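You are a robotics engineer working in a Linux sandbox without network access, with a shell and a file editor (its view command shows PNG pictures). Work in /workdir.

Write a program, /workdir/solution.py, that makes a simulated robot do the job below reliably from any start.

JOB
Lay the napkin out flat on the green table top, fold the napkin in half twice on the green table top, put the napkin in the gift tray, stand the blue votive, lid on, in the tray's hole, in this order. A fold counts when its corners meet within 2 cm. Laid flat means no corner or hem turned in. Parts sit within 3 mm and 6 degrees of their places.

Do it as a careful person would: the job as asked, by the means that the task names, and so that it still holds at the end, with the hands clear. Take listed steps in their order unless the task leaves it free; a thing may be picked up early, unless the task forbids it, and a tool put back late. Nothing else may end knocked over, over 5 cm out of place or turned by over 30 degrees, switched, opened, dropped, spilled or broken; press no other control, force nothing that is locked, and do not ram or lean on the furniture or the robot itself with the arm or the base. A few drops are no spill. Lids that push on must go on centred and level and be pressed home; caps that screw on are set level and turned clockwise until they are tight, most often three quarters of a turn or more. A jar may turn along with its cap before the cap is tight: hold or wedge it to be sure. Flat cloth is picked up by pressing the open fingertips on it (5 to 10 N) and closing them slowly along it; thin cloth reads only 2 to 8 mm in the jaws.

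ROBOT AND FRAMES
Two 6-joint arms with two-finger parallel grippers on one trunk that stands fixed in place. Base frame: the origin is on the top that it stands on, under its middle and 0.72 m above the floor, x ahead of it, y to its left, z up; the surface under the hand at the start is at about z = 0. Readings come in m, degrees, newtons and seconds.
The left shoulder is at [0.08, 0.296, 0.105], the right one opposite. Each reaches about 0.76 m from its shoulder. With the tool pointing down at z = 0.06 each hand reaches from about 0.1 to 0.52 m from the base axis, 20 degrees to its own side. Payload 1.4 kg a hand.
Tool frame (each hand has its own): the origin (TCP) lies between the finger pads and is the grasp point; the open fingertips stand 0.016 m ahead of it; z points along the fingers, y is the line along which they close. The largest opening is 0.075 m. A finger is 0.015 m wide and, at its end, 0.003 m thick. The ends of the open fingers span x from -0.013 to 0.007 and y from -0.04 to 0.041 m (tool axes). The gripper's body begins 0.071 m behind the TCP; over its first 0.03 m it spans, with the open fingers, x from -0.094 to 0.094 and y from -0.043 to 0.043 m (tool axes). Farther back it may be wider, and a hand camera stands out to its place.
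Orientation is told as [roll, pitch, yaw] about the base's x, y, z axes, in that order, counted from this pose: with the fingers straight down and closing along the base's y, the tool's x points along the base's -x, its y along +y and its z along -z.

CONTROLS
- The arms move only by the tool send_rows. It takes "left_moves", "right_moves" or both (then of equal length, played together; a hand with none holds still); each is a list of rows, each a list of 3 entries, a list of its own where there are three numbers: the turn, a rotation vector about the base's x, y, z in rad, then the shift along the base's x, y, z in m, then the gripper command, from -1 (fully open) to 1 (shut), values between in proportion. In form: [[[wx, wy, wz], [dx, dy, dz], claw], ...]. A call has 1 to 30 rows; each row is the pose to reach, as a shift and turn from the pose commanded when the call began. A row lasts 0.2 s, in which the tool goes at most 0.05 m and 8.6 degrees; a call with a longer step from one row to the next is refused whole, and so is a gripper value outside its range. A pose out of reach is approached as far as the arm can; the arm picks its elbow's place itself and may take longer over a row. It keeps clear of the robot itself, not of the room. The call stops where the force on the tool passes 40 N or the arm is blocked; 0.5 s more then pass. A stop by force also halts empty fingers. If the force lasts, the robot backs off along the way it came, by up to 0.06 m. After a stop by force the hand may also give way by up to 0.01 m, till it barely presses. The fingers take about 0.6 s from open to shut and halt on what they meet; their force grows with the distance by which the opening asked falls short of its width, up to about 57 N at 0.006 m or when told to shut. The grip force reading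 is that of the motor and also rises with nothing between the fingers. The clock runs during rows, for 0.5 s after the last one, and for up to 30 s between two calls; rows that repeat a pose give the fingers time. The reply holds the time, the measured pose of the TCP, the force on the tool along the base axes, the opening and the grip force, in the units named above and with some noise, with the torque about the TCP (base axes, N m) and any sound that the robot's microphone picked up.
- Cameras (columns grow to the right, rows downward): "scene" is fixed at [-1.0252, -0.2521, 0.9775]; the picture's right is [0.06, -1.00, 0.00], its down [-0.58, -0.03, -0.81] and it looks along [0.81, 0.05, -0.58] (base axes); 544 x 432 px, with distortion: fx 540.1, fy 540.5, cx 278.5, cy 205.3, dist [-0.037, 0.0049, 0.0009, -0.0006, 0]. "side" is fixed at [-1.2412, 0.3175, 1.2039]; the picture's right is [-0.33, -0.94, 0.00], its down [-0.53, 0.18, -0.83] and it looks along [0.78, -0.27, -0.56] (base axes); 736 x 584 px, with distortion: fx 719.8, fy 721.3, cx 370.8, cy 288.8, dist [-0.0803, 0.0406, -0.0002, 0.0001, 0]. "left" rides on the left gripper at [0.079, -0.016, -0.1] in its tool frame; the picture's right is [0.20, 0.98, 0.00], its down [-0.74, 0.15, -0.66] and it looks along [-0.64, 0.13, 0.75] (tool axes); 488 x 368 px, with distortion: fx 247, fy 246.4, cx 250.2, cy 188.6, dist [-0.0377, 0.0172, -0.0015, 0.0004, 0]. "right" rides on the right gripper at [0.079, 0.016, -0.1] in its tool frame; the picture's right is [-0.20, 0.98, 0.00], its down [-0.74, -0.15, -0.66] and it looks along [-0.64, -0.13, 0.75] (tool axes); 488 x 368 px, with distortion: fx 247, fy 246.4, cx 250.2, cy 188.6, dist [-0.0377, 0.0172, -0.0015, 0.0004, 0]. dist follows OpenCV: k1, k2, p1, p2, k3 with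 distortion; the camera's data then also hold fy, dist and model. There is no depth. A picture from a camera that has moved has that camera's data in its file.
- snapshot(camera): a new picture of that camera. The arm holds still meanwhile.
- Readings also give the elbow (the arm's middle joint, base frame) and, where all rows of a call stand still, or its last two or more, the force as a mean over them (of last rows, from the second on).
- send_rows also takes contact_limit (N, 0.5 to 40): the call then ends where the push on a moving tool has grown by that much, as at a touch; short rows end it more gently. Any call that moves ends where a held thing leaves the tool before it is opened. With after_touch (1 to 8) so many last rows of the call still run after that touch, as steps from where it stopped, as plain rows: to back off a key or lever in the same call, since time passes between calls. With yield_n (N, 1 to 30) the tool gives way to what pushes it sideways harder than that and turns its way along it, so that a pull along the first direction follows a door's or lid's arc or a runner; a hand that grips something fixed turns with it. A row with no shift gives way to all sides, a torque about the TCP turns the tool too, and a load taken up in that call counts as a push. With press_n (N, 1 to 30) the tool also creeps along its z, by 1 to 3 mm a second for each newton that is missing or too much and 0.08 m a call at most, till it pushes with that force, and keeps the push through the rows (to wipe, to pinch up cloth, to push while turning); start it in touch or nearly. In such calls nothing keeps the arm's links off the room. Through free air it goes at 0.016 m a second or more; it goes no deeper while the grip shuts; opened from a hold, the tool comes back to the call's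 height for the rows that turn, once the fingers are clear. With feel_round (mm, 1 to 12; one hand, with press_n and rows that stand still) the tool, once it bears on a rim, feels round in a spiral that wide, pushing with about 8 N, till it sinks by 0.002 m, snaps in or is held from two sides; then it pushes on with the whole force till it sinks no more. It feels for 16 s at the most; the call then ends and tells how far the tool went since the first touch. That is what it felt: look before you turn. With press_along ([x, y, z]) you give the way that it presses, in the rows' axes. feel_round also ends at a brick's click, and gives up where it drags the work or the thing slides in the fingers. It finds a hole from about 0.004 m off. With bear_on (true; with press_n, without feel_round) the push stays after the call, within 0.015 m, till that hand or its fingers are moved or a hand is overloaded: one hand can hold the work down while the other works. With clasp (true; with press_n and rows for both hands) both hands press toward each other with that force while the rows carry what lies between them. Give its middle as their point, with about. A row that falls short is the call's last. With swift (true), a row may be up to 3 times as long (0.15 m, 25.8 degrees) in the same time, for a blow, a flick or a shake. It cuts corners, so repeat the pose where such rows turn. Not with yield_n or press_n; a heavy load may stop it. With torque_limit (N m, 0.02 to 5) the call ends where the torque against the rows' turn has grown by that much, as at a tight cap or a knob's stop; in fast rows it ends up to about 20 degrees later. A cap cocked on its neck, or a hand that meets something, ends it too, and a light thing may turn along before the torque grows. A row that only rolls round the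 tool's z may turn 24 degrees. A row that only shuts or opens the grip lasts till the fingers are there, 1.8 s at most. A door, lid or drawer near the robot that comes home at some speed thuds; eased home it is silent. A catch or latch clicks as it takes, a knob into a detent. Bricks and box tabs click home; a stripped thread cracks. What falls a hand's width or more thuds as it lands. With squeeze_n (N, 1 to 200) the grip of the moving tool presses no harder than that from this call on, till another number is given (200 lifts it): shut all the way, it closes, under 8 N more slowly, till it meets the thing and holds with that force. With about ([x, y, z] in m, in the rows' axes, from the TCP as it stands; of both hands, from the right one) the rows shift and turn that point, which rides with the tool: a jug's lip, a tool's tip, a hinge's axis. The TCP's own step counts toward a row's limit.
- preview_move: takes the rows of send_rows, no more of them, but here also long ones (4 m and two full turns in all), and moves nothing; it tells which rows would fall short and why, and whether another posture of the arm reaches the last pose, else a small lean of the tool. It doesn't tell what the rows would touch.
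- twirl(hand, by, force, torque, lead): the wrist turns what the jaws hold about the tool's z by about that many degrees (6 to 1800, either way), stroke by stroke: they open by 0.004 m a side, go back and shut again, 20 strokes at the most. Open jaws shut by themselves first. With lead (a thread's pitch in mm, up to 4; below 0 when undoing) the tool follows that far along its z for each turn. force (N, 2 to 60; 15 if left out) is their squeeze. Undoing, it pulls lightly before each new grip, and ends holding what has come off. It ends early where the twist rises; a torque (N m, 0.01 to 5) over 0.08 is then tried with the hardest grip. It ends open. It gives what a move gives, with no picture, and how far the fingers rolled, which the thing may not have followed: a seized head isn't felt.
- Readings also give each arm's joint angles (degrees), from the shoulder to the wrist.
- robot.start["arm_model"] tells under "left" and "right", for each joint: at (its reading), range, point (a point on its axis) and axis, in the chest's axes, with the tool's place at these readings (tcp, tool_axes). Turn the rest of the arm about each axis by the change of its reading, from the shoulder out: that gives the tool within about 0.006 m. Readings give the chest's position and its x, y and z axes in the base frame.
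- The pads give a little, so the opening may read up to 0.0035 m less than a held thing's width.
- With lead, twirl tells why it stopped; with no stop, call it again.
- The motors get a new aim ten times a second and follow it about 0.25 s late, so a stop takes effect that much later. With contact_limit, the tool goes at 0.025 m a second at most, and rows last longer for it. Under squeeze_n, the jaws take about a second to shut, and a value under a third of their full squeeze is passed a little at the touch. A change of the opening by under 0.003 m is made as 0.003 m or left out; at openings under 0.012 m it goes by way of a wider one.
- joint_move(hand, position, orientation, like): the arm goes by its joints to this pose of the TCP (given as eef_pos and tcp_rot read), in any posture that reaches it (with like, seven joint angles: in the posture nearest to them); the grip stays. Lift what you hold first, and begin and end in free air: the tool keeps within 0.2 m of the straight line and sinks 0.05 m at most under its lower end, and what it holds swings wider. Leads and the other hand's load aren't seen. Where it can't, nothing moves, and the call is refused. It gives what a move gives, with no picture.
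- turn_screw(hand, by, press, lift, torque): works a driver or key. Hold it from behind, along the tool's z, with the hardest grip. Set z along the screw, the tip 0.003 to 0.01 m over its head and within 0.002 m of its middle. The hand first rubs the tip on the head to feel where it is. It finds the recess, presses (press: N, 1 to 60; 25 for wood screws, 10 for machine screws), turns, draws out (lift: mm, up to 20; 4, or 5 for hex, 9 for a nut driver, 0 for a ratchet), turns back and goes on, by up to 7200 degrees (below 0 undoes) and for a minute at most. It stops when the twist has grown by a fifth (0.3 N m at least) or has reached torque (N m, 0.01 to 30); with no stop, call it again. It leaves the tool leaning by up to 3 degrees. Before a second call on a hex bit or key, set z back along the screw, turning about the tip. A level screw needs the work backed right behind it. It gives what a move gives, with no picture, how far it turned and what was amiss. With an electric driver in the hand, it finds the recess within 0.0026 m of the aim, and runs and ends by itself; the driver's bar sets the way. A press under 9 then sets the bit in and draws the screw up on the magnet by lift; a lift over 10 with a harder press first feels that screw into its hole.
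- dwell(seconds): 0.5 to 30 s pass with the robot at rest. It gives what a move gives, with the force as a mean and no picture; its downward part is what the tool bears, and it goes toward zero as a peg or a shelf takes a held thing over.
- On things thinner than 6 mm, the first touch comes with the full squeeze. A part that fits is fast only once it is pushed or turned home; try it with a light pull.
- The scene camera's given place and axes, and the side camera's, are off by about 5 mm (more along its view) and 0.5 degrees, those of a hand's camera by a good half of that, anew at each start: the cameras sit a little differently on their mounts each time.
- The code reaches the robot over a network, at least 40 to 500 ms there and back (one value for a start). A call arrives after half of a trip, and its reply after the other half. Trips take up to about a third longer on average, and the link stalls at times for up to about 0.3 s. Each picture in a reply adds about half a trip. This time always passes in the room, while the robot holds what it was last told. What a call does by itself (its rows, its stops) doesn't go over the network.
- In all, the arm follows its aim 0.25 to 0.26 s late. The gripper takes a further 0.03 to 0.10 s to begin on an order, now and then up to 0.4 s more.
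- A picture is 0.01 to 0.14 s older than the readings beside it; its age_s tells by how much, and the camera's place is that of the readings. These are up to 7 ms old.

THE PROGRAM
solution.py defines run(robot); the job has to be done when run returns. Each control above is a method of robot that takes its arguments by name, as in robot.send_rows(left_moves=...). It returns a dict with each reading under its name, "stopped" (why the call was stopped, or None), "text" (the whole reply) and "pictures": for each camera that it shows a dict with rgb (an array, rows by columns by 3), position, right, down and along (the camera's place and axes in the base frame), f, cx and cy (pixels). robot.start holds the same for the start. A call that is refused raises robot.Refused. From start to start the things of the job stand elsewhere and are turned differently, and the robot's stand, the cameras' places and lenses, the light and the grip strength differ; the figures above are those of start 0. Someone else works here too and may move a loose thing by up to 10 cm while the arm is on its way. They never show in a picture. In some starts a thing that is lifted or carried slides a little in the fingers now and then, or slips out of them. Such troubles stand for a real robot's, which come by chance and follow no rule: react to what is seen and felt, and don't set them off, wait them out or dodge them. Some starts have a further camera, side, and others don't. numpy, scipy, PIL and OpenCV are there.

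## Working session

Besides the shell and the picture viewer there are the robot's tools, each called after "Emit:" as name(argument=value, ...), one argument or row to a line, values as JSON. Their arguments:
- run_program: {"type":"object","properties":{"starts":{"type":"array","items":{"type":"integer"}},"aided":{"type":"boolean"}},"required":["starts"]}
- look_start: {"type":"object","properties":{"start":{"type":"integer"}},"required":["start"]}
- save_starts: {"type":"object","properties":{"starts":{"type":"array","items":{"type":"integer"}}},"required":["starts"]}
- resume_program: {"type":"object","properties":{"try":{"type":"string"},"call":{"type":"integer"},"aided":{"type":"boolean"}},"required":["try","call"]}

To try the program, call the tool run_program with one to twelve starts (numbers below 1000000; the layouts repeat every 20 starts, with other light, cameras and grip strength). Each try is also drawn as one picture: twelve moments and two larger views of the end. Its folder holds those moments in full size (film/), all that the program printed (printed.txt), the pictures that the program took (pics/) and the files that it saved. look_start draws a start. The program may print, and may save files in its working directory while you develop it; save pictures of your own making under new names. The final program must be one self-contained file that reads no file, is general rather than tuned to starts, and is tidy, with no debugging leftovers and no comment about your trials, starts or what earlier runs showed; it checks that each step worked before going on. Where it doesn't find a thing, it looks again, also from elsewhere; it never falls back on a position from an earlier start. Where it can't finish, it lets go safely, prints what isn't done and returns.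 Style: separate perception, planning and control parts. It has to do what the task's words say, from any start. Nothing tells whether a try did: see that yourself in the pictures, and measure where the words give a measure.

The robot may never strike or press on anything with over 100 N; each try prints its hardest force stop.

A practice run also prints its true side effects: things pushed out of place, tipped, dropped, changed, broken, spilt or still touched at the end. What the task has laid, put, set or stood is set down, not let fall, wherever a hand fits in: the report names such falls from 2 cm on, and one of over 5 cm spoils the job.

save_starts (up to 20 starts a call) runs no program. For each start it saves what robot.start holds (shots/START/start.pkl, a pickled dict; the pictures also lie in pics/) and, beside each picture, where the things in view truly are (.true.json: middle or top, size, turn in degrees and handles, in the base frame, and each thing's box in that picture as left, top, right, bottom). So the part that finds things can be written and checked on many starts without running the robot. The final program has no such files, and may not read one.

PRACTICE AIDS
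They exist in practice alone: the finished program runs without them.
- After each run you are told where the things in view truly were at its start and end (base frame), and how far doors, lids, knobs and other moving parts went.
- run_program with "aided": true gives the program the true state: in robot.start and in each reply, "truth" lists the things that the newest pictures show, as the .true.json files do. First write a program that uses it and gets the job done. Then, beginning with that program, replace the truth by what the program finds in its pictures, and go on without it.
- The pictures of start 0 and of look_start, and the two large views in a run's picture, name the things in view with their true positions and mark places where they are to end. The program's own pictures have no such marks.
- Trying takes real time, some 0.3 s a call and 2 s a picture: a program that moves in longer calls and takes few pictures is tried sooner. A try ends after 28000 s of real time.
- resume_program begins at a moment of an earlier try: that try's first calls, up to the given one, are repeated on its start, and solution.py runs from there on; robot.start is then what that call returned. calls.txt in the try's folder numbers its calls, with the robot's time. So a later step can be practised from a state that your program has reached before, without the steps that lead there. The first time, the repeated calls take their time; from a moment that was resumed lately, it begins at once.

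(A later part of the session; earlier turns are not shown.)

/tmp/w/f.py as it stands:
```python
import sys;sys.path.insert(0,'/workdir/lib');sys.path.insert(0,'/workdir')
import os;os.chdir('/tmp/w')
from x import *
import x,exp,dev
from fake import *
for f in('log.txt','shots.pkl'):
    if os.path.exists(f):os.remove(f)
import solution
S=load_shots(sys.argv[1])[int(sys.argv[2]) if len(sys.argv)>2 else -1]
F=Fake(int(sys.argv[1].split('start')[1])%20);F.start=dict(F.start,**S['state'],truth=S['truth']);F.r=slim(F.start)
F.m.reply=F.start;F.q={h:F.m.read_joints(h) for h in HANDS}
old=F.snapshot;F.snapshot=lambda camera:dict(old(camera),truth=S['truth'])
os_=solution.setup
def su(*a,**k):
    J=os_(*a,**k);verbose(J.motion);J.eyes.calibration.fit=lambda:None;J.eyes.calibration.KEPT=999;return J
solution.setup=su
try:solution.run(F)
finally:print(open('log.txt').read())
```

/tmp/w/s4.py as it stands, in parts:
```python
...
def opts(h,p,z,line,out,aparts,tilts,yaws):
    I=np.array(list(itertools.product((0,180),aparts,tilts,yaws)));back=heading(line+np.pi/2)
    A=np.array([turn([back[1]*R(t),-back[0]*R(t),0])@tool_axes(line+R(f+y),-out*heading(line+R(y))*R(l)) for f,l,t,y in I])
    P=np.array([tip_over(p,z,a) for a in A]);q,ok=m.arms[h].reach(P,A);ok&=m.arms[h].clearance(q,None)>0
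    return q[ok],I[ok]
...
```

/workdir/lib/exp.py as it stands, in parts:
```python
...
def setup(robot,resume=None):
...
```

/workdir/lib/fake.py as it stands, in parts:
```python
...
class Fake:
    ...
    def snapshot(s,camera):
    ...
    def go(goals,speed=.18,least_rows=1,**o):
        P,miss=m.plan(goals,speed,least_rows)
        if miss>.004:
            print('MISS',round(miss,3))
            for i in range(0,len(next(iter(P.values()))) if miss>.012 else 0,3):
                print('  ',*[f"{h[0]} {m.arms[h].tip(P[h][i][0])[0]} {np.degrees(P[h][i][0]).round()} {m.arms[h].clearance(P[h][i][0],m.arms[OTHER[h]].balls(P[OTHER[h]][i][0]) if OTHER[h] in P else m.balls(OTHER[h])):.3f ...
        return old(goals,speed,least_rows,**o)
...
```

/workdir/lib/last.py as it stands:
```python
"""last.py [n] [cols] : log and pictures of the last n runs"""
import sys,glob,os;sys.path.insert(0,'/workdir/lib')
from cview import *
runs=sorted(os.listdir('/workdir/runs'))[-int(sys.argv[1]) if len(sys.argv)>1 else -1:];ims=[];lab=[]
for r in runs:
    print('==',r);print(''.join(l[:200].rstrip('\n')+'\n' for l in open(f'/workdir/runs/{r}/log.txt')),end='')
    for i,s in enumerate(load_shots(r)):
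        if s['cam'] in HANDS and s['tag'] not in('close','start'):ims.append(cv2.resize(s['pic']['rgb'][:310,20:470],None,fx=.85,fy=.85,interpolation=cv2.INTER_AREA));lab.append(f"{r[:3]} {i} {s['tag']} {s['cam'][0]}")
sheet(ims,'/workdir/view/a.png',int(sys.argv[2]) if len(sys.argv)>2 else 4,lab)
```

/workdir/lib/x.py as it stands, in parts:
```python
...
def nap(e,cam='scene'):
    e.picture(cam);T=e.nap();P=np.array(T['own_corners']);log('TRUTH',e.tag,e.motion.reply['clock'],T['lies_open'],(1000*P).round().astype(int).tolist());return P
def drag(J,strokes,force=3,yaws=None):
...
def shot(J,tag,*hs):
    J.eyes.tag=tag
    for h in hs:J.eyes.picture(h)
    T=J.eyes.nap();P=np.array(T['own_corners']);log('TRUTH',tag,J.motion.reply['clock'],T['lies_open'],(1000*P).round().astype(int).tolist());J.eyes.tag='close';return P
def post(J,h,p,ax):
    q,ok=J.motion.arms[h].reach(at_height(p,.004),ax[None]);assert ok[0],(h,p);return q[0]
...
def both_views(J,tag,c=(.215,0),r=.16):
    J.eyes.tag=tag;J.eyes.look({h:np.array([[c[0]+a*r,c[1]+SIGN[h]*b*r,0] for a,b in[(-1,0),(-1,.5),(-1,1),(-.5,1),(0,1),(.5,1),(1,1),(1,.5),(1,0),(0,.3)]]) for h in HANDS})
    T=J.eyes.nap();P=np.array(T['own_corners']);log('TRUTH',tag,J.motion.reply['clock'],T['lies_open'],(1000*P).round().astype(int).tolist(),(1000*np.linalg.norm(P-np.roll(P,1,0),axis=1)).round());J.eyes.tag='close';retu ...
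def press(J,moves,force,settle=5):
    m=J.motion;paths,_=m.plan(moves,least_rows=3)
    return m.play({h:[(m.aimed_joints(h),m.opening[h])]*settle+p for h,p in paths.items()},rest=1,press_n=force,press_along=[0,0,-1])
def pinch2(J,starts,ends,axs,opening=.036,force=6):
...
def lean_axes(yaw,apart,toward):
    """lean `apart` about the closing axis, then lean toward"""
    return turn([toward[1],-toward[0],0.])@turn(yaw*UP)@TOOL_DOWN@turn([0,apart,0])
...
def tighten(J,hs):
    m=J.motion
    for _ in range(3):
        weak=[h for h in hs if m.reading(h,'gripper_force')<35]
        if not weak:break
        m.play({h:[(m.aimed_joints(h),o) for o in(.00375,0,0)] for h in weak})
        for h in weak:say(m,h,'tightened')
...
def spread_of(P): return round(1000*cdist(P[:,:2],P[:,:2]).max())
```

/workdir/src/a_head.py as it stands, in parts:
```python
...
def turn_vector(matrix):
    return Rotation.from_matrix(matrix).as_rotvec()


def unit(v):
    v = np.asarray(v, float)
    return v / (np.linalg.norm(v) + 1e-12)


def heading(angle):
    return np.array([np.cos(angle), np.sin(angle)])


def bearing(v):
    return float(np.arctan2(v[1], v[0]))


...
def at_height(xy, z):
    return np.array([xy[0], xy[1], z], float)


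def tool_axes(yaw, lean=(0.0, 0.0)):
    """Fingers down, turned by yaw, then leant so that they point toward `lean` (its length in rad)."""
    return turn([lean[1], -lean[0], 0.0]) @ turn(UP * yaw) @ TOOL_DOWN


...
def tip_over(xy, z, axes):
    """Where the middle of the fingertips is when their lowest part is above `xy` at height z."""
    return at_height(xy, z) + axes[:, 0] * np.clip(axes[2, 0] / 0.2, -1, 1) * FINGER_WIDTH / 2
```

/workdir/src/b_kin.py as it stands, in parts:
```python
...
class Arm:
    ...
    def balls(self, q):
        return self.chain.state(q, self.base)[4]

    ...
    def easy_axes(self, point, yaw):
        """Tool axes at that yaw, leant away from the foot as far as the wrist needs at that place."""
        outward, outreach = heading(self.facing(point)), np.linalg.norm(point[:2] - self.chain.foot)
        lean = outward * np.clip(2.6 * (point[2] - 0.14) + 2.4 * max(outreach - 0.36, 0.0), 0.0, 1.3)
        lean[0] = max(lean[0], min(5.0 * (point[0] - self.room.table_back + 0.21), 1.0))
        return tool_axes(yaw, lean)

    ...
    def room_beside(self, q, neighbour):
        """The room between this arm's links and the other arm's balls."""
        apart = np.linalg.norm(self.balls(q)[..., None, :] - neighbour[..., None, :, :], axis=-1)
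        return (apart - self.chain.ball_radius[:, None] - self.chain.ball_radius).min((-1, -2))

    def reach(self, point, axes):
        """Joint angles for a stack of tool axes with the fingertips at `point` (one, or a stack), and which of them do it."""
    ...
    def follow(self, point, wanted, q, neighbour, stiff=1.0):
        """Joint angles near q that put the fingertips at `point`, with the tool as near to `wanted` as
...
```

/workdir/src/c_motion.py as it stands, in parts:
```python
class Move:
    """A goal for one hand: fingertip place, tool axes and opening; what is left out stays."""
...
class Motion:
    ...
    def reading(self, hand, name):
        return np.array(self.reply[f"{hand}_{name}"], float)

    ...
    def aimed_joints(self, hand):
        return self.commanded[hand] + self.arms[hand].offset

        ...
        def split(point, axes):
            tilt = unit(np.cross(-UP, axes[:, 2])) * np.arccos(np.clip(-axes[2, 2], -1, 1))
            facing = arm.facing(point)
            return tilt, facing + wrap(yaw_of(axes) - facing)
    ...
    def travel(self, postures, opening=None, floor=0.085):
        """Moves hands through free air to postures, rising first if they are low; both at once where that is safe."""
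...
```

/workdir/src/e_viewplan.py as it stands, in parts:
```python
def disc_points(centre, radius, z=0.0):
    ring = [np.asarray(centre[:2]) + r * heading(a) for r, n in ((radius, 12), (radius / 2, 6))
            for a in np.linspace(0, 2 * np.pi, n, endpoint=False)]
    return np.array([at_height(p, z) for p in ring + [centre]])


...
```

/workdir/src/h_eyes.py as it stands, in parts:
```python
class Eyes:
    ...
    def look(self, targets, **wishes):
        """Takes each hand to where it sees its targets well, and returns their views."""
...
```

```bash
cd /workdir && cat >> lib/x.py <<'E'
def pair_at(c,line,half,z,apart,tilt=0,yawoff=None):
    """hands on a line through c; left at the + end. tilt: fingers point to the right of the line"""
    out={}
    for h in HANDS:
        g=lambda v:v[h] if isinstance(v,dict) else v
        yaw=line-(np.pi if h==L else 0)+(g(yawoff) if yawoff else 0)
        out[h]=Move(at_height(np.asarray(c)+SIGN[h]*half*heading(line),z),lean_axes(yaw,-g(apart),heading(line-np.pi/2)*g(tilt)))
    return out
def thru(m,*st,**o):
    r=m.go({h:[s[h] for s in st] for h in HANDS},**o)
    if r:log('thru',r)
def report(m,tag,want=None):
    log(tag,'room %.3f'%m.arms[L].room_beside(m.aimed_joints(L),m.balls(Rr)),*[f"{h[0]} {m.aim(h)[0]} z{m.aim(h)[1][:,2]} q{np.degrees(m.aimed_joints(h)).round().astype(int)} dev{np.degrees(np.linalg.norm(turn_vector(want[h].axes@m.aim(h)[1].T))).round() if want else ''}" for h in HANDS])
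E
cat > solution.py <<'E'
import sys; sys.path.insert(0,'/workdir/lib')
from x import *
FAKE=False
def run(robot):
    J=setup(robot,'013_start4');m,e,H=J.motion,J.eyes,J.hands;e.tag='close'
    P=np.array(e.nap()['own_corners'])[:,:2];P[2,0]+=.025
    a,b=(P[1]+P[2])/2,(P[0]+P[3])/2;line=bearing(P[2]+P[3]-P[0]-P[1])+np.pi/2;c=(a+b)/2+heading(line-np.pi/2)*.003;half=np.linalg.norm(a-b)/2-.018
    g=pair_at(c,line,half,0,.25);pts={h:g[h].point[:2] for h in HANDS};log(pts)
    pinch2(J,pts,pts,{h:g[h].axes for h in HANDS});tighten(J,HANDS)
    t={h:m.tip(h)[0] for h in HANDS};half=np.linalg.norm(t[L]-t[Rr])/2+.003
    al=R(15);C=np.array([.228,-.025]);l1=R(90)+al;E=C-.068*heading(al);on=lambda s:E+s*heading(al);AP={L:.4,Rr:.25}
    w=pair_at(on(.17),l1-R(3),half,.16,.25,.65)
    thru(m,pair_at(c,line,half,.1,.25),pair_at([.26,0],line+al/2,half,.165,.25,.3),w,speed=.15,rest=2);report(m,'top',w);shot(J,'top',L)
    w=pair_at(E,l1,half,.012,AP,.5)
    thru(m,pair_at(on(.137),l1,half,.125,.25,.6),pair_at(on(.022),l1,half,.025,AP,.5),w,speed=.15);report(m,'end',w);shot(J,'end',L,Rr)
    m.go({h:Move(m.aim(h)[0]-at_height(.012*heading(al),0),opening=.024) for h in HANDS},least_rows=4)
    m.go({h:Move(m.aim(h)[0]+at_height(-.02*heading(al),.06)) for h in HANDS})
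    P=both_views(J,'fold1',C,.12)[:,:2]
    if FAKE:P=np.array([C+.078*heading(al)+s*.156*heading(l1) for s in(-1,1,1,-1)])
    line=bearing(P[1]+P[2]-P[0]-P[3])-np.pi/2;far=P.mean(0);c=far-.078*heading(line)+heading(line+np.pi/2)*.003;log(c,np.degrees(line))
    AP={L:R(18),Rr:R(35)};g=pair_at(c,line,.06,0,AP);pts={h:g[h].point[:2] for h in HANDS}
    p=np.array([.2,-.3,.17]);m.travel({Rr:m.arms[Rr].reach(p,m.arms[Rr].easy_axes(p,.7)[None])[0][0]})
    pinch2(J,{L:pts[L]},{L:pts[L]},{L:g[L].axes},opening=.04);tighten(J,[L]);shot(J,'A',L)
    wait=pair_at(c,line,.06,0,AP,R(35))[L].axes;m.go({L:Move(at_height(m.aim(L)[0],.011),wait)});report(m,'wait')
    pinch2(J,{Rr:pts[Rr]},{Rr:pts[Rr]},{Rr:g[Rr].axes},opening=.04);tighten(J,[Rr]);report(m,'B',g);shot(J,'B',Rr)
    t={h:m.tip(h)[0] for h in HANDS};half=np.linalg.norm((t[L]-t[Rr])[:2])/2+.002;c=(t[L]+t[Rr])[:2]/2;log(half)
    w=pair_at(c+[-.005,0],line+R(10),half,.09,{L:R(22),Rr:R(35)},{L:R(25),Rr:0});thru(m,w,speed=.12);report(m,'up',w)
    w=pair_at([.23,-.01],R(55),half,.16,R(32),.2);thru(m,w,speed=.12);report(m,'up',w)
    w=pair_at([.33,0],R(90),half,.16,R(32),.55);thru(m,pair_at([.26,0],R(90),half,.165,R(32),.3),w,speed=.12,rest=2);report(m,'top',w);shot(J,'top2',L)
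    w=pair_at([.16,0],R(90),half,.014,R(30),.45)
    thru(m,pair_at([.297,0],R(90),half,.125,R(30),.5),pair_at([.182,0],R(90),half,.027,R(30),.45),w,speed=.15);report(m,'end',w);shot(J,'end2',L,Rr)
    m.go({h:Move(m.aim(h)[0]-[.012,0,0],opening=.026) for h in HANDS},least_rows=4)
    m.go({h:Move(m.aim(h)[0]+[-.02,SIGN[h]*.02,.06]) for h in HANDS})
    log(spread_of(both_views(J,'fold2',(.23,0),.09)))
E
sed -i 's/^os_=solution.setup/solution.FAKE=True;os_=solution.setup/' /tmp/w/f.py; python /tmp/w/f.py 021_start4 2>&1 | grep -v "^tight\|^TRUTH\|^down\|^pinched"|cut -c1-220
```

```text
{'left': array([0.229, 0.143]), 'right': array([ 0.234, -0.133])}
top room 0.119 l [0.299 0.132 0.16 ] z[ 0.625 -0.12  -0.771] q[ 54 -16 117  48 116 -36] dev0.0 r [ 0.354 -0.129  0.16 ] z[ 0.522  0.364 -0.771] q[ 38 -18 120  38  92 -70] dev0.0
end room 0.089 l [0.128 0.087 0.012] z[ 0.348 -0.194 -0.917] q[ 84 -10 138  38 109   5] dev13.0 r [ 0.197 -0.172  0.012] z[ 0.378  0.324 -0.867] q[ 63 -41 159  34 101 -48] dev2.0
[ 0.227 -0.022] 14.999999999999996
wait room 0.215 l [ 0.278 -0.008  0.011] z[-0.126 -0.612 -0.781] q[  44    7  129   20   58 -117] dev r [ 0.221 -0.296  0.17 ] z[ 0.16   0.015 -0.987] q[ 11 -23 108  85  91 -30] dev
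B room 0.015 l [ 0.278 -0.008  0.011] z[-0.126 -0.612 -0.781] q[  44    7  129   20   58 -117] dev35.0 r [ 0.175 -0.036  0.01 ] z[ 0.506  0.214 -0.836] q[ 76  -5 136  27 116  52] dev6.0
0.05531587627498737
up room 0.017 l [0.272 0.001 0.09 ] z[-0.013 -0.525 -0.851] q[  50   -2  117   40   70 -100] dev10.0 r [ 0.172 -0.046  0.09 ] z[ 0.52   0.242 -0.819] q[ 77 -14 125  46 117  47] dev0.0
up room 0.036 l [0.262 0.035 0.16 ] z[-0.166 -0.531 -0.831] q[ 42   1  95  68  60 -82] dev0.0 r [ 0.198 -0.055  0.16 ] z[ 0.442  0.337 -0.831] q[ 70 -16 112  55 108   7] dev0.0
top room 0.036 l [0.33  0.055 0.16 ] z[ 0.443 -0.53  -0.723] q[ 45 -13 116  33  86 -53] dev0.0 r [ 0.33  -0.055  0.16 ] z[ 0.443  0.53  -0.723] q[ 46 -14 117  33  87 -52] dev0.0
end room 0.028 l [0.16  0.055 0.014] z[ 0.377 -0.5   -0.78 ] q[ 80 -20 152  12 107 -22] dev0.0 r [ 0.16  -0.055  0.014] z[ 0.377  0.5   -0.78 ] q[ 82 -20 152  13 108 -20] dev0.0
438
```

Emit:
resume_program(
  try="021_start4",
  call=120,
  aided=true,
)

```text
start 4: the program ran to its end; ended at 366 s after 36 calls; force stops 0; side effects: none; picture: runs/033_start4/film.png
truly, at the start (base frame, m): napkin middle [0.128, -0.039, 0.018], its own corners [[0.075, 0.053, 0.001], [0.171, 0.023, 0.004], [0.099, -0.104, 0.029], [0.119, 0.004, 0.044]], 22% lying open; green table top top [0.199, -0.32, 0.0], turned 90.0 degrees; gift tray top [0.21, -0.707, 0.005], turned 90.0 degrees; votive candle middle [0.012, -0.444, 0.027], turned 179.0 degrees; votive lid middle [0.015, -0.761, 0.015], turned 158.0 degrees; gift tray middle [0.21, -0.67, 0.014], turned -90.0 degrees; door lever middle [0.472, 0.561, 0.301], turned to -0.0 degrees (shut 0.0, open 40.0)
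truly, at the end (base frame, m): napkin middle [0.242, -0.056, 0.016], its own corners [[0.298, -0.137, 0.001], [0.247, -0.003, 0.001], [0.247, -0.002, 0.001], [0.33, -0.086, 0.001]], 22% lying open; green table top top [0.199, -0.32, 0.0], turned 90.0 degrees; gift tray top [0.21, -0.707, 0.005], turned 90.0 degrees; votive candle middle [0.012, -0.444, 0.027], turned 179.0 degrees; votive lid middle [0.015, -0.761, 0.015], turned 158.0 degrees
truly, parts that move: door lever turns from 0 (shut) to 40 (open) degrees: -0 at the start, -0 to -0 on the way, -0 at the end
```

```bash
cd /workdir; python lib/last.py 1 4
```

```text
== 033_start4
{'left': array([0.229, 0.143]), 'right': array([ 0.234, -0.133])}
down left 287.9 aim [0.229 0.136 0.008] tip [0.229 0.136 0.008] F [0.3, -0.1, 1.1] open 0.0358 0.0 
down right 287.9 aim [ 0.234 -0.126  0.008] tip [ 0.234 -0.125  0.009] F [0.3, -0.6, 0.9] open 0.0348 0.1 
pinched left 292.5 aim [0.227 0.135 0.004] tip [0.227 0.135 0.004] F [0.1, -0.6, 8.7] open 0.0016 54.2 
pinched right 292.5 aim [ 0.233 -0.125  0.004] tip [ 0.233 -0.125  0.004] F [-0.1, 0.2, 8.5] open 0.0006 53.7 
top room 0.118 l [0.299 0.132 0.16 ] z[ 0.625 -0.12  -0.771] q[ 54 -16 117  48 116 -36] dev0.0 r [ 0.354 -0.129  0.16 ] z[ 0.522  0.364 -0.771] q[ 38 -18 120  38  92 -70] dev0.0
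TRUTH top 296.0 0.1 [[343, -155, 8], [296, 152, 10], [295, 159, 18], [357, -149, 10]]
end room 0.089 l [0.128 0.086 0.012] z[ 0.348 -0.2   -0.916] q[ 84 -10 138  37 109   5] dev13.0 r [ 0.197 -0.171  0.012] z[ 0.379  0.326 -0.866] q[ 63 -41 159  34 101 -48] dev2.0
TRUTH end 299.8 0.5 [[339, -165, 3], [268, 139, 1], [264, 149, 1], [348, -155, 4]]
TRUTH fold1 313.6 0.5 [[339, -165, 3], [268, 139, 1], [263, 149, 1], [349, -154, 4]] [ 15. 312.  11. 315.]
[ 0.228 -0.024] 14.501692172678585
down left 324.3 aim [ 0.28  -0.011  0.008] tip [ 0.28  -0.011  0.009] F [-1.7, 1.9, 2.4] open 0.0398 0.0 
pinched left 327.9 aim [ 0.279 -0.01   0.006] tip [ 0.279 -0.01   0.006] F [-2.0, 2.2, 5.2] open 0.0 41.6 
TRUTH A 327.9 0.49 [[337, -174, 3], [287, 123, 1], [284, 133, 1], [347, -163, 3]]
wait room 0.214 l [ 0.279 -0.01   0.011] z[-0.126 -0.612 -0.781] q[  44    8  129   20   58 -117] dev r [ 0.222 -0.296  0.17 ] z[ 0.16   0.016 -0.987] q[ 11 -23 109  85  91 -29] dev
down right 335.1 aim [ 0.176 -0.038  0.01 ] tip [ 0.177 -0.037  0.011] F [-0.6, -0.5, 1.2] open 0.0396 0.0 
pinched right 343.6 aim [ 0.182 -0.035  0.008] tip [ 0.182 -0.035  0.008] F [-1.0, 0.9, 5.7] open 0.0016 54.2 
B room 0.012 l [ 0.279 -0.01   0.011] z[-0.126 -0.612 -0.781] q[  44    8  129   20   58 -117] dev35.0 r [ 0.182 -0.035  0.008] z[ 0.533  0.205 -0.821] q[ 76  -4 137  26 118  52] dev5.0
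TRUTH B 343.6 0.47 [[324, -179, 3], [282, 125, 1], [277, 134, 1], [335, -169, 3]]
0.05295726487325972
up room 0.010 l [ 0.274 -0.001  0.09 ] z[ 0.006 -0.532 -0.847] q[ 50  -2 117  39  70 -99] dev11.0 r [ 0.178 -0.045  0.09 ] z[ 0.522  0.238 -0.819] q[ 76 -14 125  45 117  46] dev0.0
up room 0.031 l [0.26  0.033 0.16 ] z[-0.166 -0.531 -0.831] q[ 43   1  95  68  60 -81] dev0.0 r [ 0.2   -0.053  0.16 ] z[ 0.442  0.337 -0.831] q[ 70 -16 111  55 108   7] dev0.0
top room 0.031 l [0.33  0.053 0.16 ] z[ 0.443 -0.53  -0.723] q[ 45 -12 116  32  87 -53] dev0.0 r [ 0.33  -0.053  0.16 ] z[ 0.443  0.53  -0.723] q[ 46 -13 117  33  87 -52] dev0.0
TRUTH top2 351.8 0.14 [[298, -138, 3], [258, -7, 1], [258, -8, 1], [340, -104, 3]]
end room 0.023 l [0.16  0.053 0.014] z[ 0.377 -0.5   -0.78 ] q[ 80 -19 151  12 107 -22] dev0.0 r [ 0.16  -0.053  0.014] z[ 0.377  0.5   -0.78 ] q[ 83 -19 152  12 108 -20] dev0.0
TRUTH end2 355.3 0.22 [[299, -136, 1], [247, -3, 1], [247, -1, 1], [328, -83, 1]]
   ! send_rows 358.5  ["right hand out of reach, approached as far as the arm can: row 3 (row 3: the arm would meet the robot's body; short by 0.003 m and 1.0 degrees)"]
TRUTH fold2 364.3 0.22 [[298, -137, 1], [247, -3, 1], [247, -2, 1], [330, -86, 1]] [ 60. 143.   1. 118.]
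144
```

View /workdir/view/a.png

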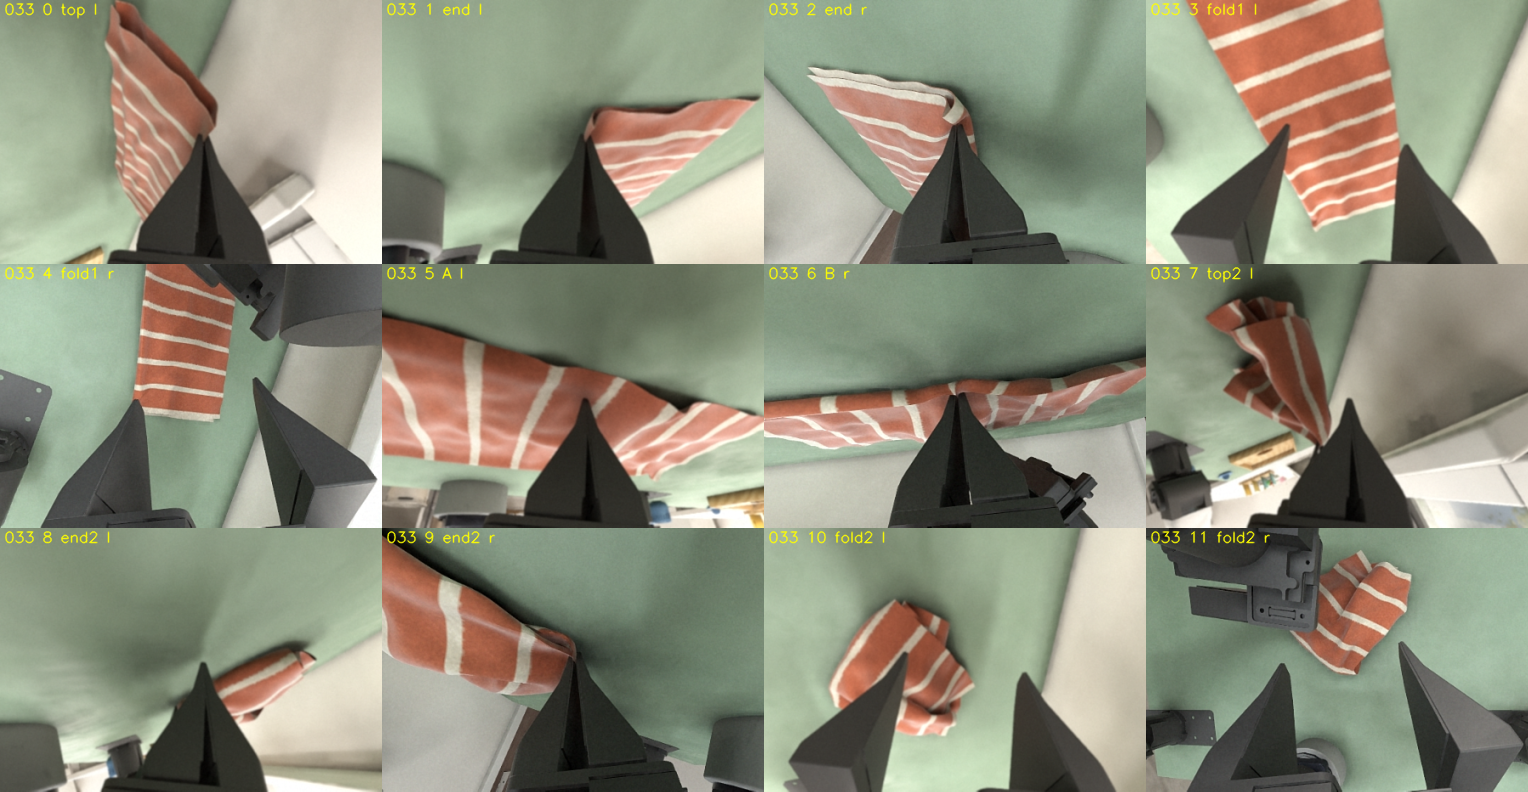

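```bash
cd /workdir && grep -n "" runs/033_start4/calls.txt | sed -n '128,142p' | cut -c1-60; cat > solution.py <<'E'
import sys; sys.path.insert(0,'/workdir/lib')
from x import *
def run(robot):
    J=setup(robot,'013_start4');m,e,H=J.motion,J.eyes,J.hands;e.tag='close'
    def T():
        e.truth=robot.snapshot(camera='scene')['truth'];return np.array(e.nap()['own_corners'])[:,:2]
    def park(h):
        p=np.array([.2,.38*SIGN[h],.17]);m.travel({h:m.arms[h].reach(p,m.arms[h].easy_axes(p,0)[None])[0][0]})
    park(Rr);P=T();last=L
    for h,lean,force,op,off in[(L,18,6,.04,0),(L,18,10,.04,.0),(L,0,10,.04,.02),(L,-20,10,.04,-.02),(L,18,14,.04,.01),(Rr,-35,6,.04,0),(Rr,-35,10,.04,-.02),(Rr,0,6,.04,.02),(Rr,-20,10,.034,0)]:
        if h!=last:park(last);last=h
        ax_=unit(P[1]+P[2]-P[0]-P[3]);line=bearing(ax_)-np.pi/2;c=P.mean(0)-.024*heading(line)+off*ax_
        ax=tool_axes(line-(np.pi if h==L else 0),-heading(line)*R(lean))
        if m.aim(h)[0][2]>.05:m.travel({h:m.arms[h].follow(at_height(c,.07),ax,post(J,h,c,ax),None)[0]},op,floor=.06)
        m.go({h:[Move(tip_over(c,.02,ax),ax,op),Move(tip_over(c,.006,ax))]},speed=.12,least_rows=2);p0=m.aim(h)[0];t0=m.reading(h,'wrist_torque')
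        press(J,{h:[Move()]},force,2);pz=m.tip(h)[0];F=m.reading(h,'force');tq=m.reading(h,'wrist_torque')-t0;tilt=np.degrees(m.tip(h)[1][2,1])
        press(J,{h:[Move(opening=op*(1-s)) for s in(.5,1)]},force,1);Q=T();D=(Q-P)@ax_*1000
        log(h,lean,force,op,'z %.1f'%(1000*(pz[2]-.0075*abs(ax[2,0]))),'F',F,'tq %.2f'%(tq[:2]@heading(line)),'tilt %.1f'%tilt,'shift %.1f'%(1000*(m.tip(h)[0]-p0)[:2]@ax_),'open',m.reply[h+'_opening'],m.reply[h+'_gripper_force'],'d-',D[[0,3]].round(),'d+',D[[1,2]].round(),m.reply['clock'])
        press(J,{h:[Move(opening=(op+.004)*s) for s in(.5,1)]},3,2);m.go({h:Move(m.aim(h)[0]+UP*.025)});P2=T();log('    after',((P2-P)@ax_*1000).round());P=P2
    e.tag='end';e.look({Rr:disc_points(P.mean(0),.15)})
E
python /tmp/w/f.py 033_start4 4 2>&1 | cut -c1-200 | tail -8
```

```text
128:128 301.1 s snapshot
129:129 303.2 s send_rows
130:130 304.6 s send_rows
131:131 312.0 s send_rows
132:132 313.6 s send_rows
133:133 314.0 s snapshot
134:134 314.8 s snapshot
135:135 318.8 s send_rows
136:136 321.8 s send_rows
137:137 324.3 s send_rows
138:138 327.9 s send_rows
139:139 328.4 s snapshot
140:140 330.5 s send_rows
141:141 333.3 s send_rows
142:142 335.1 s send_rows
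    after [0. 0. 0. 0.]
right -35 10 0.04 z 6.0 F [-0.7 -0.2  0.8] tq 0.00 tilt -0.0 shift -0.0 open 0.0015 0.0 d- [0. 0.] d+ [0. 0.] 391.9
    after [0. 0. 0. 0.]
right 0 6 0.04 z 6.0 F [-0.7 -0.2  0.8] tq 0.00 tilt -2.0 shift 0.0 open 0.0015 0.0 d- [0. 0.] d+ [0. 0.] 401.6
    after [0. 0. 0. 0.]
right -20 10 0.034 z 6.0 F [-0.7 -0.2  0.8] tq 0.00 tilt -0.0 shift 0.0 open 0.0015 0.0 d- [0. 0.] d+ [0. 0.] 410.7
    after [0. 0. 0. 0.]
```

Emit:
resume_program(
  try="033_start4",
  call=134,
  aided=true,
)

```text
start 4: the program ran to its end; ended at 524 s after 70 calls; force stops 0; side effects: none; picture: runs/034_start4/film.png
truly, at the start (base frame, m): napkin middle [0.128, -0.039, 0.018], its own corners [[0.075, 0.053, 0.001], [0.171, 0.023, 0.004], [0.099, -0.104, 0.029], [0.119, 0.004, 0.044]], 22% lying open; green table top top [0.199, -0.32, 0.0], turned 90.0 degrees; gift tray top [0.21, -0.707, 0.005], turned 90.0 degrees; votive candle middle [0.012, -0.444, 0.027], turned 179.0 degrees; votive lid middle [0.015, -0.761, 0.015], turned 158.0 degrees; gift tray middle [0.21, -0.67, 0.014], turned -90.0 degrees; door lever middle [0.472, 0.561, 0.301], turned to -0.0 degrees (shut 0.0, open 40.0)
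truly, at the end (base frame, m): napkin middle [0.296, -0.019, 0.004], its own corners [[0.407, -0.138, 0.003], [0.324, 0.132, 0.001], [0.346, 0.126, 0.001], [0.424, -0.098, 0.003]], 48% lying open; green table top top [0.199, -0.32, 0.0], turned 90.0 degrees; gift tray top [0.21, -0.707, 0.005], turned 90.0 degrees; votive candle middle [0.012, -0.444, 0.027], turned 179.0 degrees; votive lid middle [0.015, -0.761, 0.015], turned 158.0 degrees; door lever middle [0.472, 0.561, 0.301], turned to -0.0 degrees (shut 0.0, open 40.0)
truly, parts that move: door lever turns from 0 (shut) to 40 (open) degrees: -0 at the start, -0 to -0 on the way, -0 at the end
```

```bash
cd /workdir; python lib/last.py 1 4
```

```text
== 034_start4
left 18 6 0.04 z 4.4 F [ 1.7 -1.1  7.2] tq 0.13 tilt 3.6 shift 2.9 open 0.0 32.4 d- [-10. -11.] d+ [-20. -21.] 330.7
    after [ -7.  -9. -10.  -6.]
left 18 10 0.04 z 4.2 F [-2.4  2.9  9.5] tq -0.04 tilt 4.1 shift 11.1 open 0.0 35.9 d- [-7. -8.] d+ [-15. -16.] 354.9
    after [-6. -6. -6. -6.]
left 0 10 0.04 z 2.8 F [-2.6 -2.3 13.2] tq 0.14 tilt 0.4 shift 7.1 open 0.0088 25.4 d- [17. 18.] d+ [-17. -19.] 374.2
    after [11. -4. -6. 11.]
left -20 10 0.04 z 1.8 F [-1.9  0.2 10.2] tq -0.09 tilt -0.2 shift 1.2 open 0.008 50.4 d- [11. 14.] d+ [-5. -6.] 392.9
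    after [-1. -5. -6. -0.]
left 18 14 0.04 z 8.6 F [-0.6  3.8 15.6] tq -0.19 tilt 15.5 shift -6.2 open 0.0018 54.4 d- [-1.  3.] d+ [-37. -37.] 412.0
   go: fell short {'left': array([ 0.292, -0.015,  0.03 ])}
    after [ -1. -20. -20.   3.]
right -35 6 0.04 z 2.3 F [-2.3 -0.3  7.5] tq 0.01 tilt 0.9 shift 5.7 open 0.0022 54.3 d- [16. 24.] d+ [6. 2.] 434.7
    after [ 5. 12.  9. 10.]
right -35 10 0.04 z 0.9 F [-2.4 -1.6 11.7] tq 0.07 tilt -0.1 shift 0.0 open 0.0024 53.5 d- [13. 26.] d+ [ 9. 12.] 458.5
    after [-1. 10. 12.  4.]
right 0 6 0.04 z 6.7 F [-2.  -3.4  6.1] tq -0.22 tilt -7.2 shift -2.8 open 0.002 30.2 d- [4. 8.] d+ [-19. -21.] 477.7
    after [  4.  -5. -12.   8.]
right -20 10 0.034 z 3.5 F [-2.2 -0.6 12.6] tq -0.11 tilt 5.2 shift 6.8 open 0.0022 54.6 d- [14. 20.] d+ [ 5. -7.] 503.3
    after [ 9.  9. -3. 13.]
```

```bash
cd /workdir; python /tmp/w/f.py 033_start4 4 2>&1 | cut -c1-100 | grep -v after; sed -n '135,165p' runs/034_start4/calls.txt | cut -c1-150
```

```text
left 18 6 0.04 z 5.9 F [-0.8 -0.4  0.6] tq 0.00 tilt 3.5 shift 0.0 open 0.0015 0.1 d- [0. 0.] d+ [0.
left 18 10 0.04 z 5.9 F [-0.8 -0.4  0.6] tq 0.00 tilt 3.5 shift 0.0 open 0.0015 0.1 d- [0. 0.] d+ [0
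left 0 10 0.04 z 6.0 F [-0.8 -0.4  0.6] tq 0.00 tilt 0.8 shift 0.0 open 0.0015 0.1 d- [0. 0.] d+ [0.
left -20 10 0.04 z 6.0 F [-0.8 -0.4  0.6] tq 0.00 tilt -0.0 shift -0.0 open 0.0015 0.1 d- [0. 0.] d+
left 18 14 0.04 z 6.0 F [-0.8 -0.4  0.6] tq 0.00 tilt 2.0 shift 0.0 open 0.0015 0.1 d- [0. 0.] d+ [0
right -35 6 0.04 z 6.0 F [-0.7 -0.2  0.8] tq 0.00 tilt -0.0 shift -0.0 open 0.0015 0.0 d- [0. 0.] d+
right -35 10 0.04 z 6.0 F [-0.7 -0.2  0.8] tq 0.00 tilt -0.0 shift -0.0 open 0.0015 0.0 d- [0. 0.] d
right 0 6 0.04 z 6.0 F [-0.7 -0.2  0.8] tq 0.00 tilt -2.0 shift 0.0 open 0.0015 0.0 d- [0. 0.] d+ [0
right -20 10 0.034 z 6.0 F [-0.7 -0.2  0.8] tq 0.00 tilt -0.0 shift 0.0 open 0.0015 0.0 d- [0. 0.] d

135 318.0 s send_rows
136 318.5 s snapshot
137 321.7 s send_rows
138 324.3 s send_rows
139 326.5 s send_rows
140 330.7 s send_rows
141 331.2 s snapshot
142 343.8 s send_rows
143 345.2 s send_rows
144 345.6 s snapshot
145 348.9 s send_rows
146 351.7 s send_rows
147 354.9 s send_rows
148 355.4 s snapshot
149 359.0 s send_rows
150 360.4 s send_rows
151 360.8 s snapshot
152 364.4 s send_rows
153 366.6 s send_rows
154 374.2 s send_rows
155 374.6 s snapshot
156 383.6 s send_rows
157 384.8 s send_rows
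158 385.2 s snapshot
159 387.2 s send_rows
160 389.4 s send_rows
161 392.9 s send_rows
162 393.4 s snapshot
163 396.6 s send_rows
164 397.8 s send_rows
165 398.2 s snapshot
```

```bash
cd /workdir; cat > /tmp/w/s5.py <<'E'
exec(open('/tmp/w/s4.py').read().split('AP=')[0])
for al in(0,10,15,20,30):
  for cx in(.21,.225,.24):
    for cy in(0,-.025,-.05,-.075):
        c=np.array([cx,cy]);line=R(al);res=[]
        for far in HANDS:
            near=OTHER[far];P={far:c+.06*heading(line),near:c-.06*heading(line)};O={far:1,near:-1}
            for first in HANDS:
                sec=OTHER[first]
                qp,ip=opts(first,P[first],.004,line,O[first],[-8,0,8],[0],[0])
                if not len(qp):continue
                qa,ia=opts(first,P[first],.016,line,O[first],[0,15,25,35,42,50],[-40,-20,0,20,40],[-15,0,15]);qb,ib=opts(sec,P[sec],.004,line,O[sec],[-8,0,8],[0],[0])
                k=np.isin(ia[:,0],ip[:,0]);qa,ia=qa[k],ia[k]
                if len(qa) and len(qb):
                    r=m.arms[first].room_beside(qa[:,None],m.arms[sec].balls(qb)[None]);i,j=np.unravel_index(r.argmax(),r.shape)
                    res.append((round(r.max(),3),'far',far[0],'first',first[0],ia[i].tolist(),ib[j].tolist()))
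        res=sorted(res,reverse=True)
        if res and res[0][0]>.012:print(al,cx,cy,res[:2])
E
time python /tmp/w/s5.py | sed 's/np.float64//g'
```

```text
0 0.21 -0.05 [((0.022), 'far', 'l', 'first', 'r', [180, 25, 40, -15], [180, 0, 0, 0]), ((0.0), 'far', 'r', 'first', 'l', [180, 15, 20, -15], [0, -8, 0, 0])]
0 0.21 -0.075 [((0.022), 'far', 'l', 'first', 'r', [180, 25, 40, -15], [180, 0, 0, 0]), ((0.002), 'far', 'r', 'first', 'l', [0, 50, 0, 15], [0, -8, 0, 0])]
10 0.21 0 [((0.014), 'far', 'l', 'first', 'r', [180, 15, 40, -15], [180, 0, 0, 0]), ((0.0), 'far', 'r', 'first', 'l', [180, 15, 20, -15], [0, -8, 0, 0])]
10 0.21 -0.025 [((0.022), 'far', 'l', 'first', 'r', [180, 25, 40, -15], [180, 0, 0, 0]), ((0.004), 'far', 'l', 'first', 'l', [0, 0, -40, -15], [0, 8, 0, 0])]
10 0.21 -0.05 [((0.025), 'far', 'l', 'first', 'r', [0, 50, 0, 15], [180, 0, 0, 0]), ((0.004), 'far', 'l', 'first', 'l', [0, 0, -40, -15], [0, 8, 0, 0])]
10 0.21 -0.075 [((0.035), 'far', 'l', 'first', 'r', [0, 50, 20, 0], [180, 8, 0, 0]), ((0.021), 'far', 'l', 'first', 'l', [0, 0, -40, 0], [180, 8, 0, 0])]
10 0.225 0 [((0.013), 'far', 'l', 'first', 'r', [180, 25, 40, -15], [180, -8, 0, 0]), ((-0.02), 'far', 'l', 'first', 'l', [180, 15, -20, 15], [0, 8, 0, 0])]
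10 0.225 -0.025 [((0.018), 'far', 'l', 'first', 'r', [0, 50, 0, 15], [180, -8, 0, 0]), ((-0.02), 'far', 'l', 'first', 'l', [180, 15, -40, 15], [0, 8, 0, 0])]
10 0.225 -0.05 [((0.018), 'far', 'l', 'first', 'r', [0, 50, 0, 15], [180, -8, 0, 0]), ((-0.002), 'far', 'l', 'first', 'l', [180, 25, -40, 15], [0, 8, 0, 0])]
10 0.225 -0.075 [((0.026), 'far', 'l', 'first', 'r', [0, 50, 0, 0], [180, -8, 0, 0]), ((-0.002), 'far', 'l', 'first', 'l', [180, 25, -40, 15], [0, 8, 0, 0])]
15 0.21 0 [((0.014), 'far', 'l', 'first', 'r', [0, 42, 20, 15], [180, 8, 0, 0]), ((0.004), 'far', 'l', 'first', 'l', [0, 0, -40, -15], [0, 8, 0, 0])]
15 0.21 -0.025 [((0.025), 'far', 'l', 'first', 'r', [0, 50, 0, 15], [180, 0, 0, 0]), ((0.008), 'far', 'r', 'first', 'l', [180, 15, 20, 0], [0, -8, 0, 0])]
15 0.21 -0.05 [((0.035), 'far', 'l', 'first', 'r', [0, 50, 20, 0], [180, 8, 0, 0]), ((0.004), 'far', 'l', 'first', 'l', [0, 0, -40, -15], [0, 8, 0, 0])]
15 0.21 -0.075 [((0.036), 'far', 'l', 'first', 'r', [180, 42, 0, 15], [180, 8, 0, 0]), ((0.021), 'far', 'l', 'first', 'l', [0, 0, -40, 0], [180, 8, 0, 0])]
15 0.225 -0.025 [((0.018), 'far', 'l', 'first', 'r', [0, 50, 0, 15], [180, -8, 0, 0]), ((-0.002), 'far', 'l', 'first', 'l', [180, 25, -40, 15], [0, 8, 0, 0])]
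15 0.225 -0.05 [((0.026), 'far', 'l', 'first', 'r', [0, 50, 0, 0], [180, -8, 0, 0]), ((-0.002), 'far', 'l', 'first', 'l', [180, 25, -40, 15], [0, 8, 0, 0])]
15 0.225 -0.075 [((0.026), 'far', 'l', 'first', 'r', [0, 50, 0, 0], [180, -8, 0, 0]), ((-0.002), 'far', 'l', 'first', 'l', [180, 25, -40, 15], [0, 8, 0, 0])]
20 0.21 0 [((0.025), 'far', 'l', 'first', 'r', [0, 50, 0, 15], [180, 0, 0, 0]), ((0.004), 'far', 'l', 'first', 'l', [0, 0, -40, -15], [0, 8, 0, 0])]
20 0.21 -0.025 [((0.035), 'far', 'l', 'first', 'r', [0, 50, 20, 0], [180, 8, 0, 0]), ((0.015), 'far', 'l', 'first', 'l', [180, 35, -40, 15], [0, 8, 0, 0])]
20 0.21 -0.05 [((0.035), 'far', 'l', 'first', 'r', [0, 50, 20, 0], [180, 8, 0, 0]), ((0.014), 'far', 'l', 'first', 'l', [180, 35, -40, 15], [0, 8, 0, 0])]
20 0.21 -0.075 [((0.035), 'far', 'l', 'first', 'r', [0, 50, 0, 0], [180, 8, 0, 0]), ((0.013), 'far', 'l', 'first', 'l', [180, 35, -40, 15], [0, 8, 0, 0])]
20 0.225 0 [((0.025), 'far', 'l', 'first', 'r', [0, 50, 0, 15], [180, 0, 0, 0]), ((-0.002), 'far', 'l', 'first', 'l', [180, 25, -40, 15], [0, 8, 0, 0])]
20 0.225 -0.025 [((0.035), 'far', 'l', 'first', 'r', [0, 50, 20, 0], [180, 8, 0, 0]), ((-0.002), 'far', 'l', 'first', 'l', [180, 25, -40, 15], [0, 8, 0, 0])]
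20 0.225 -0.05 [((0.035), 'far', 'l', 'first', 'r', [0, 50, 20, 0], [180, 8, 0, 0]), ((-0.002), 'far', 'l', 'first', 'l', [180, 25, -40, 15], [0, 8, 0, 0])]
20 0.225 -0.075 [((0.035), 'far', 'l', 'first', 'r', [0, 50, 0, 0], [180, 8, 0, 0]), ((0.012), 'far', 'l', 'first', 'l', [180, 35, -40, 15], [0, 8, 0, 0])]
30 0.21 0 [((0.035), 'far', 'l', 'first', 'r', [0, 50, 20, 0], [180, 8, 0, 0]), ((0.014), 'far', 'l', 'first', 'l', [0, 15, -40, -15], [0, 0, 0, 0])]
30 0.21 -0.025 [((0.035), 'far', 'l', 'first', 'r', [0, 50, 20, 0], [180, 8, 0, 0]), ((0.014), 'far', 'l', 'first', 'l', [0, 15, -40, -15], [0, 0, 0, 0])]
30 0.21 -0.05 [((0.035), 'far', 'l', 'first', 'r', [0, 50, 0, 0], [180, 8, 0, 0]), ((0.014), 'far', 'l', 'first', 'l', [0, 15, -40, -15], [0, 0, 0, 0])]
30 0.21 -0.075 [((0.035), 'far', 'l', 'first', 'r', [0, 50, 0, 0], [180, 8, 0, 0]), ((0.014), 'far', 'l', 'first', 'l', [180, 42, -20, 15], [0, 8, 0, 0])]
30 0.225 0 [((0.035), 'far', 'l', 'first', 'r', [0, 50, 20, 0], [180, 8, 0, 0]), ((0.011), 'far', 'l', 'first', 'l', [180, 35, -40, 15], [0, 8, 0, 0])]
30 0.225 -0.025 [((0.035), 'far', 'l', 'first', 'r', [0, 50, 20, 0], [180, 8, 0, 0]), ((0.012), 'far', 'r', 'first', 'l', [180, 35, -20, 15], [0, -8, 0, 0])]
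30 0.225 -0.05 [((0.035), 'far', 'l', 'first', 'r', [0, 50, -20, 0], [180, 8, 0, 0]), ((0.016), 'far', 'r', 'first', 'l', [180, 35, -20, 0], [0, -8, 0, 0])]
30 0.225 -0.075 [((0.035), 'far', 'l', 'first', 'r', [0, 50, -20, 0], [180, 8, 0, 0]), ((0.012), 'far', 'l', 'first', 'l', [0, 15, -40, 0], [0, 0, 0, 0])]
30 0.24 0 [((0.021), 'far', 'l', 'first', 'r', [0, 50, 0, 0], [180, -8, 0, 0]), ((0.011), 'far', 'l', 'first', 'l', [180, 35, -40, 15], [0, 8, 0, 0])]
30 0.24 -0.025 [((0.019), 'far', 'l', 'first', 'r', [0, 50, 0, 0], [180, -8, 0, 0]), ((0.01), 'far', 'l', 'first', 'l', [180, 35, -40, 15], [0, 8, 0, 0])]
30 0.24 -0.05 [((0.018), 'far', 'l', 'first', 'r', [0, 50, 0, -15], [180, -8, 0, 0]), ((0.01), 'far', 'l', 'first', 'l', [180, 35, -40, 15], [0, 8, 0, 0])]
30 0.24 -0.075 [((0.018), 'far', 'l', 'first', 'r', [0, 50, 0, -15], [180, -8, 0, 0]), ((0.01), 'far', 'l', 'first', 'l', [180, 35, -40, 15], [0, 8, 0, 0])]
real	0m4.410s
user	0m4.485s
sys	0m0.100s
```

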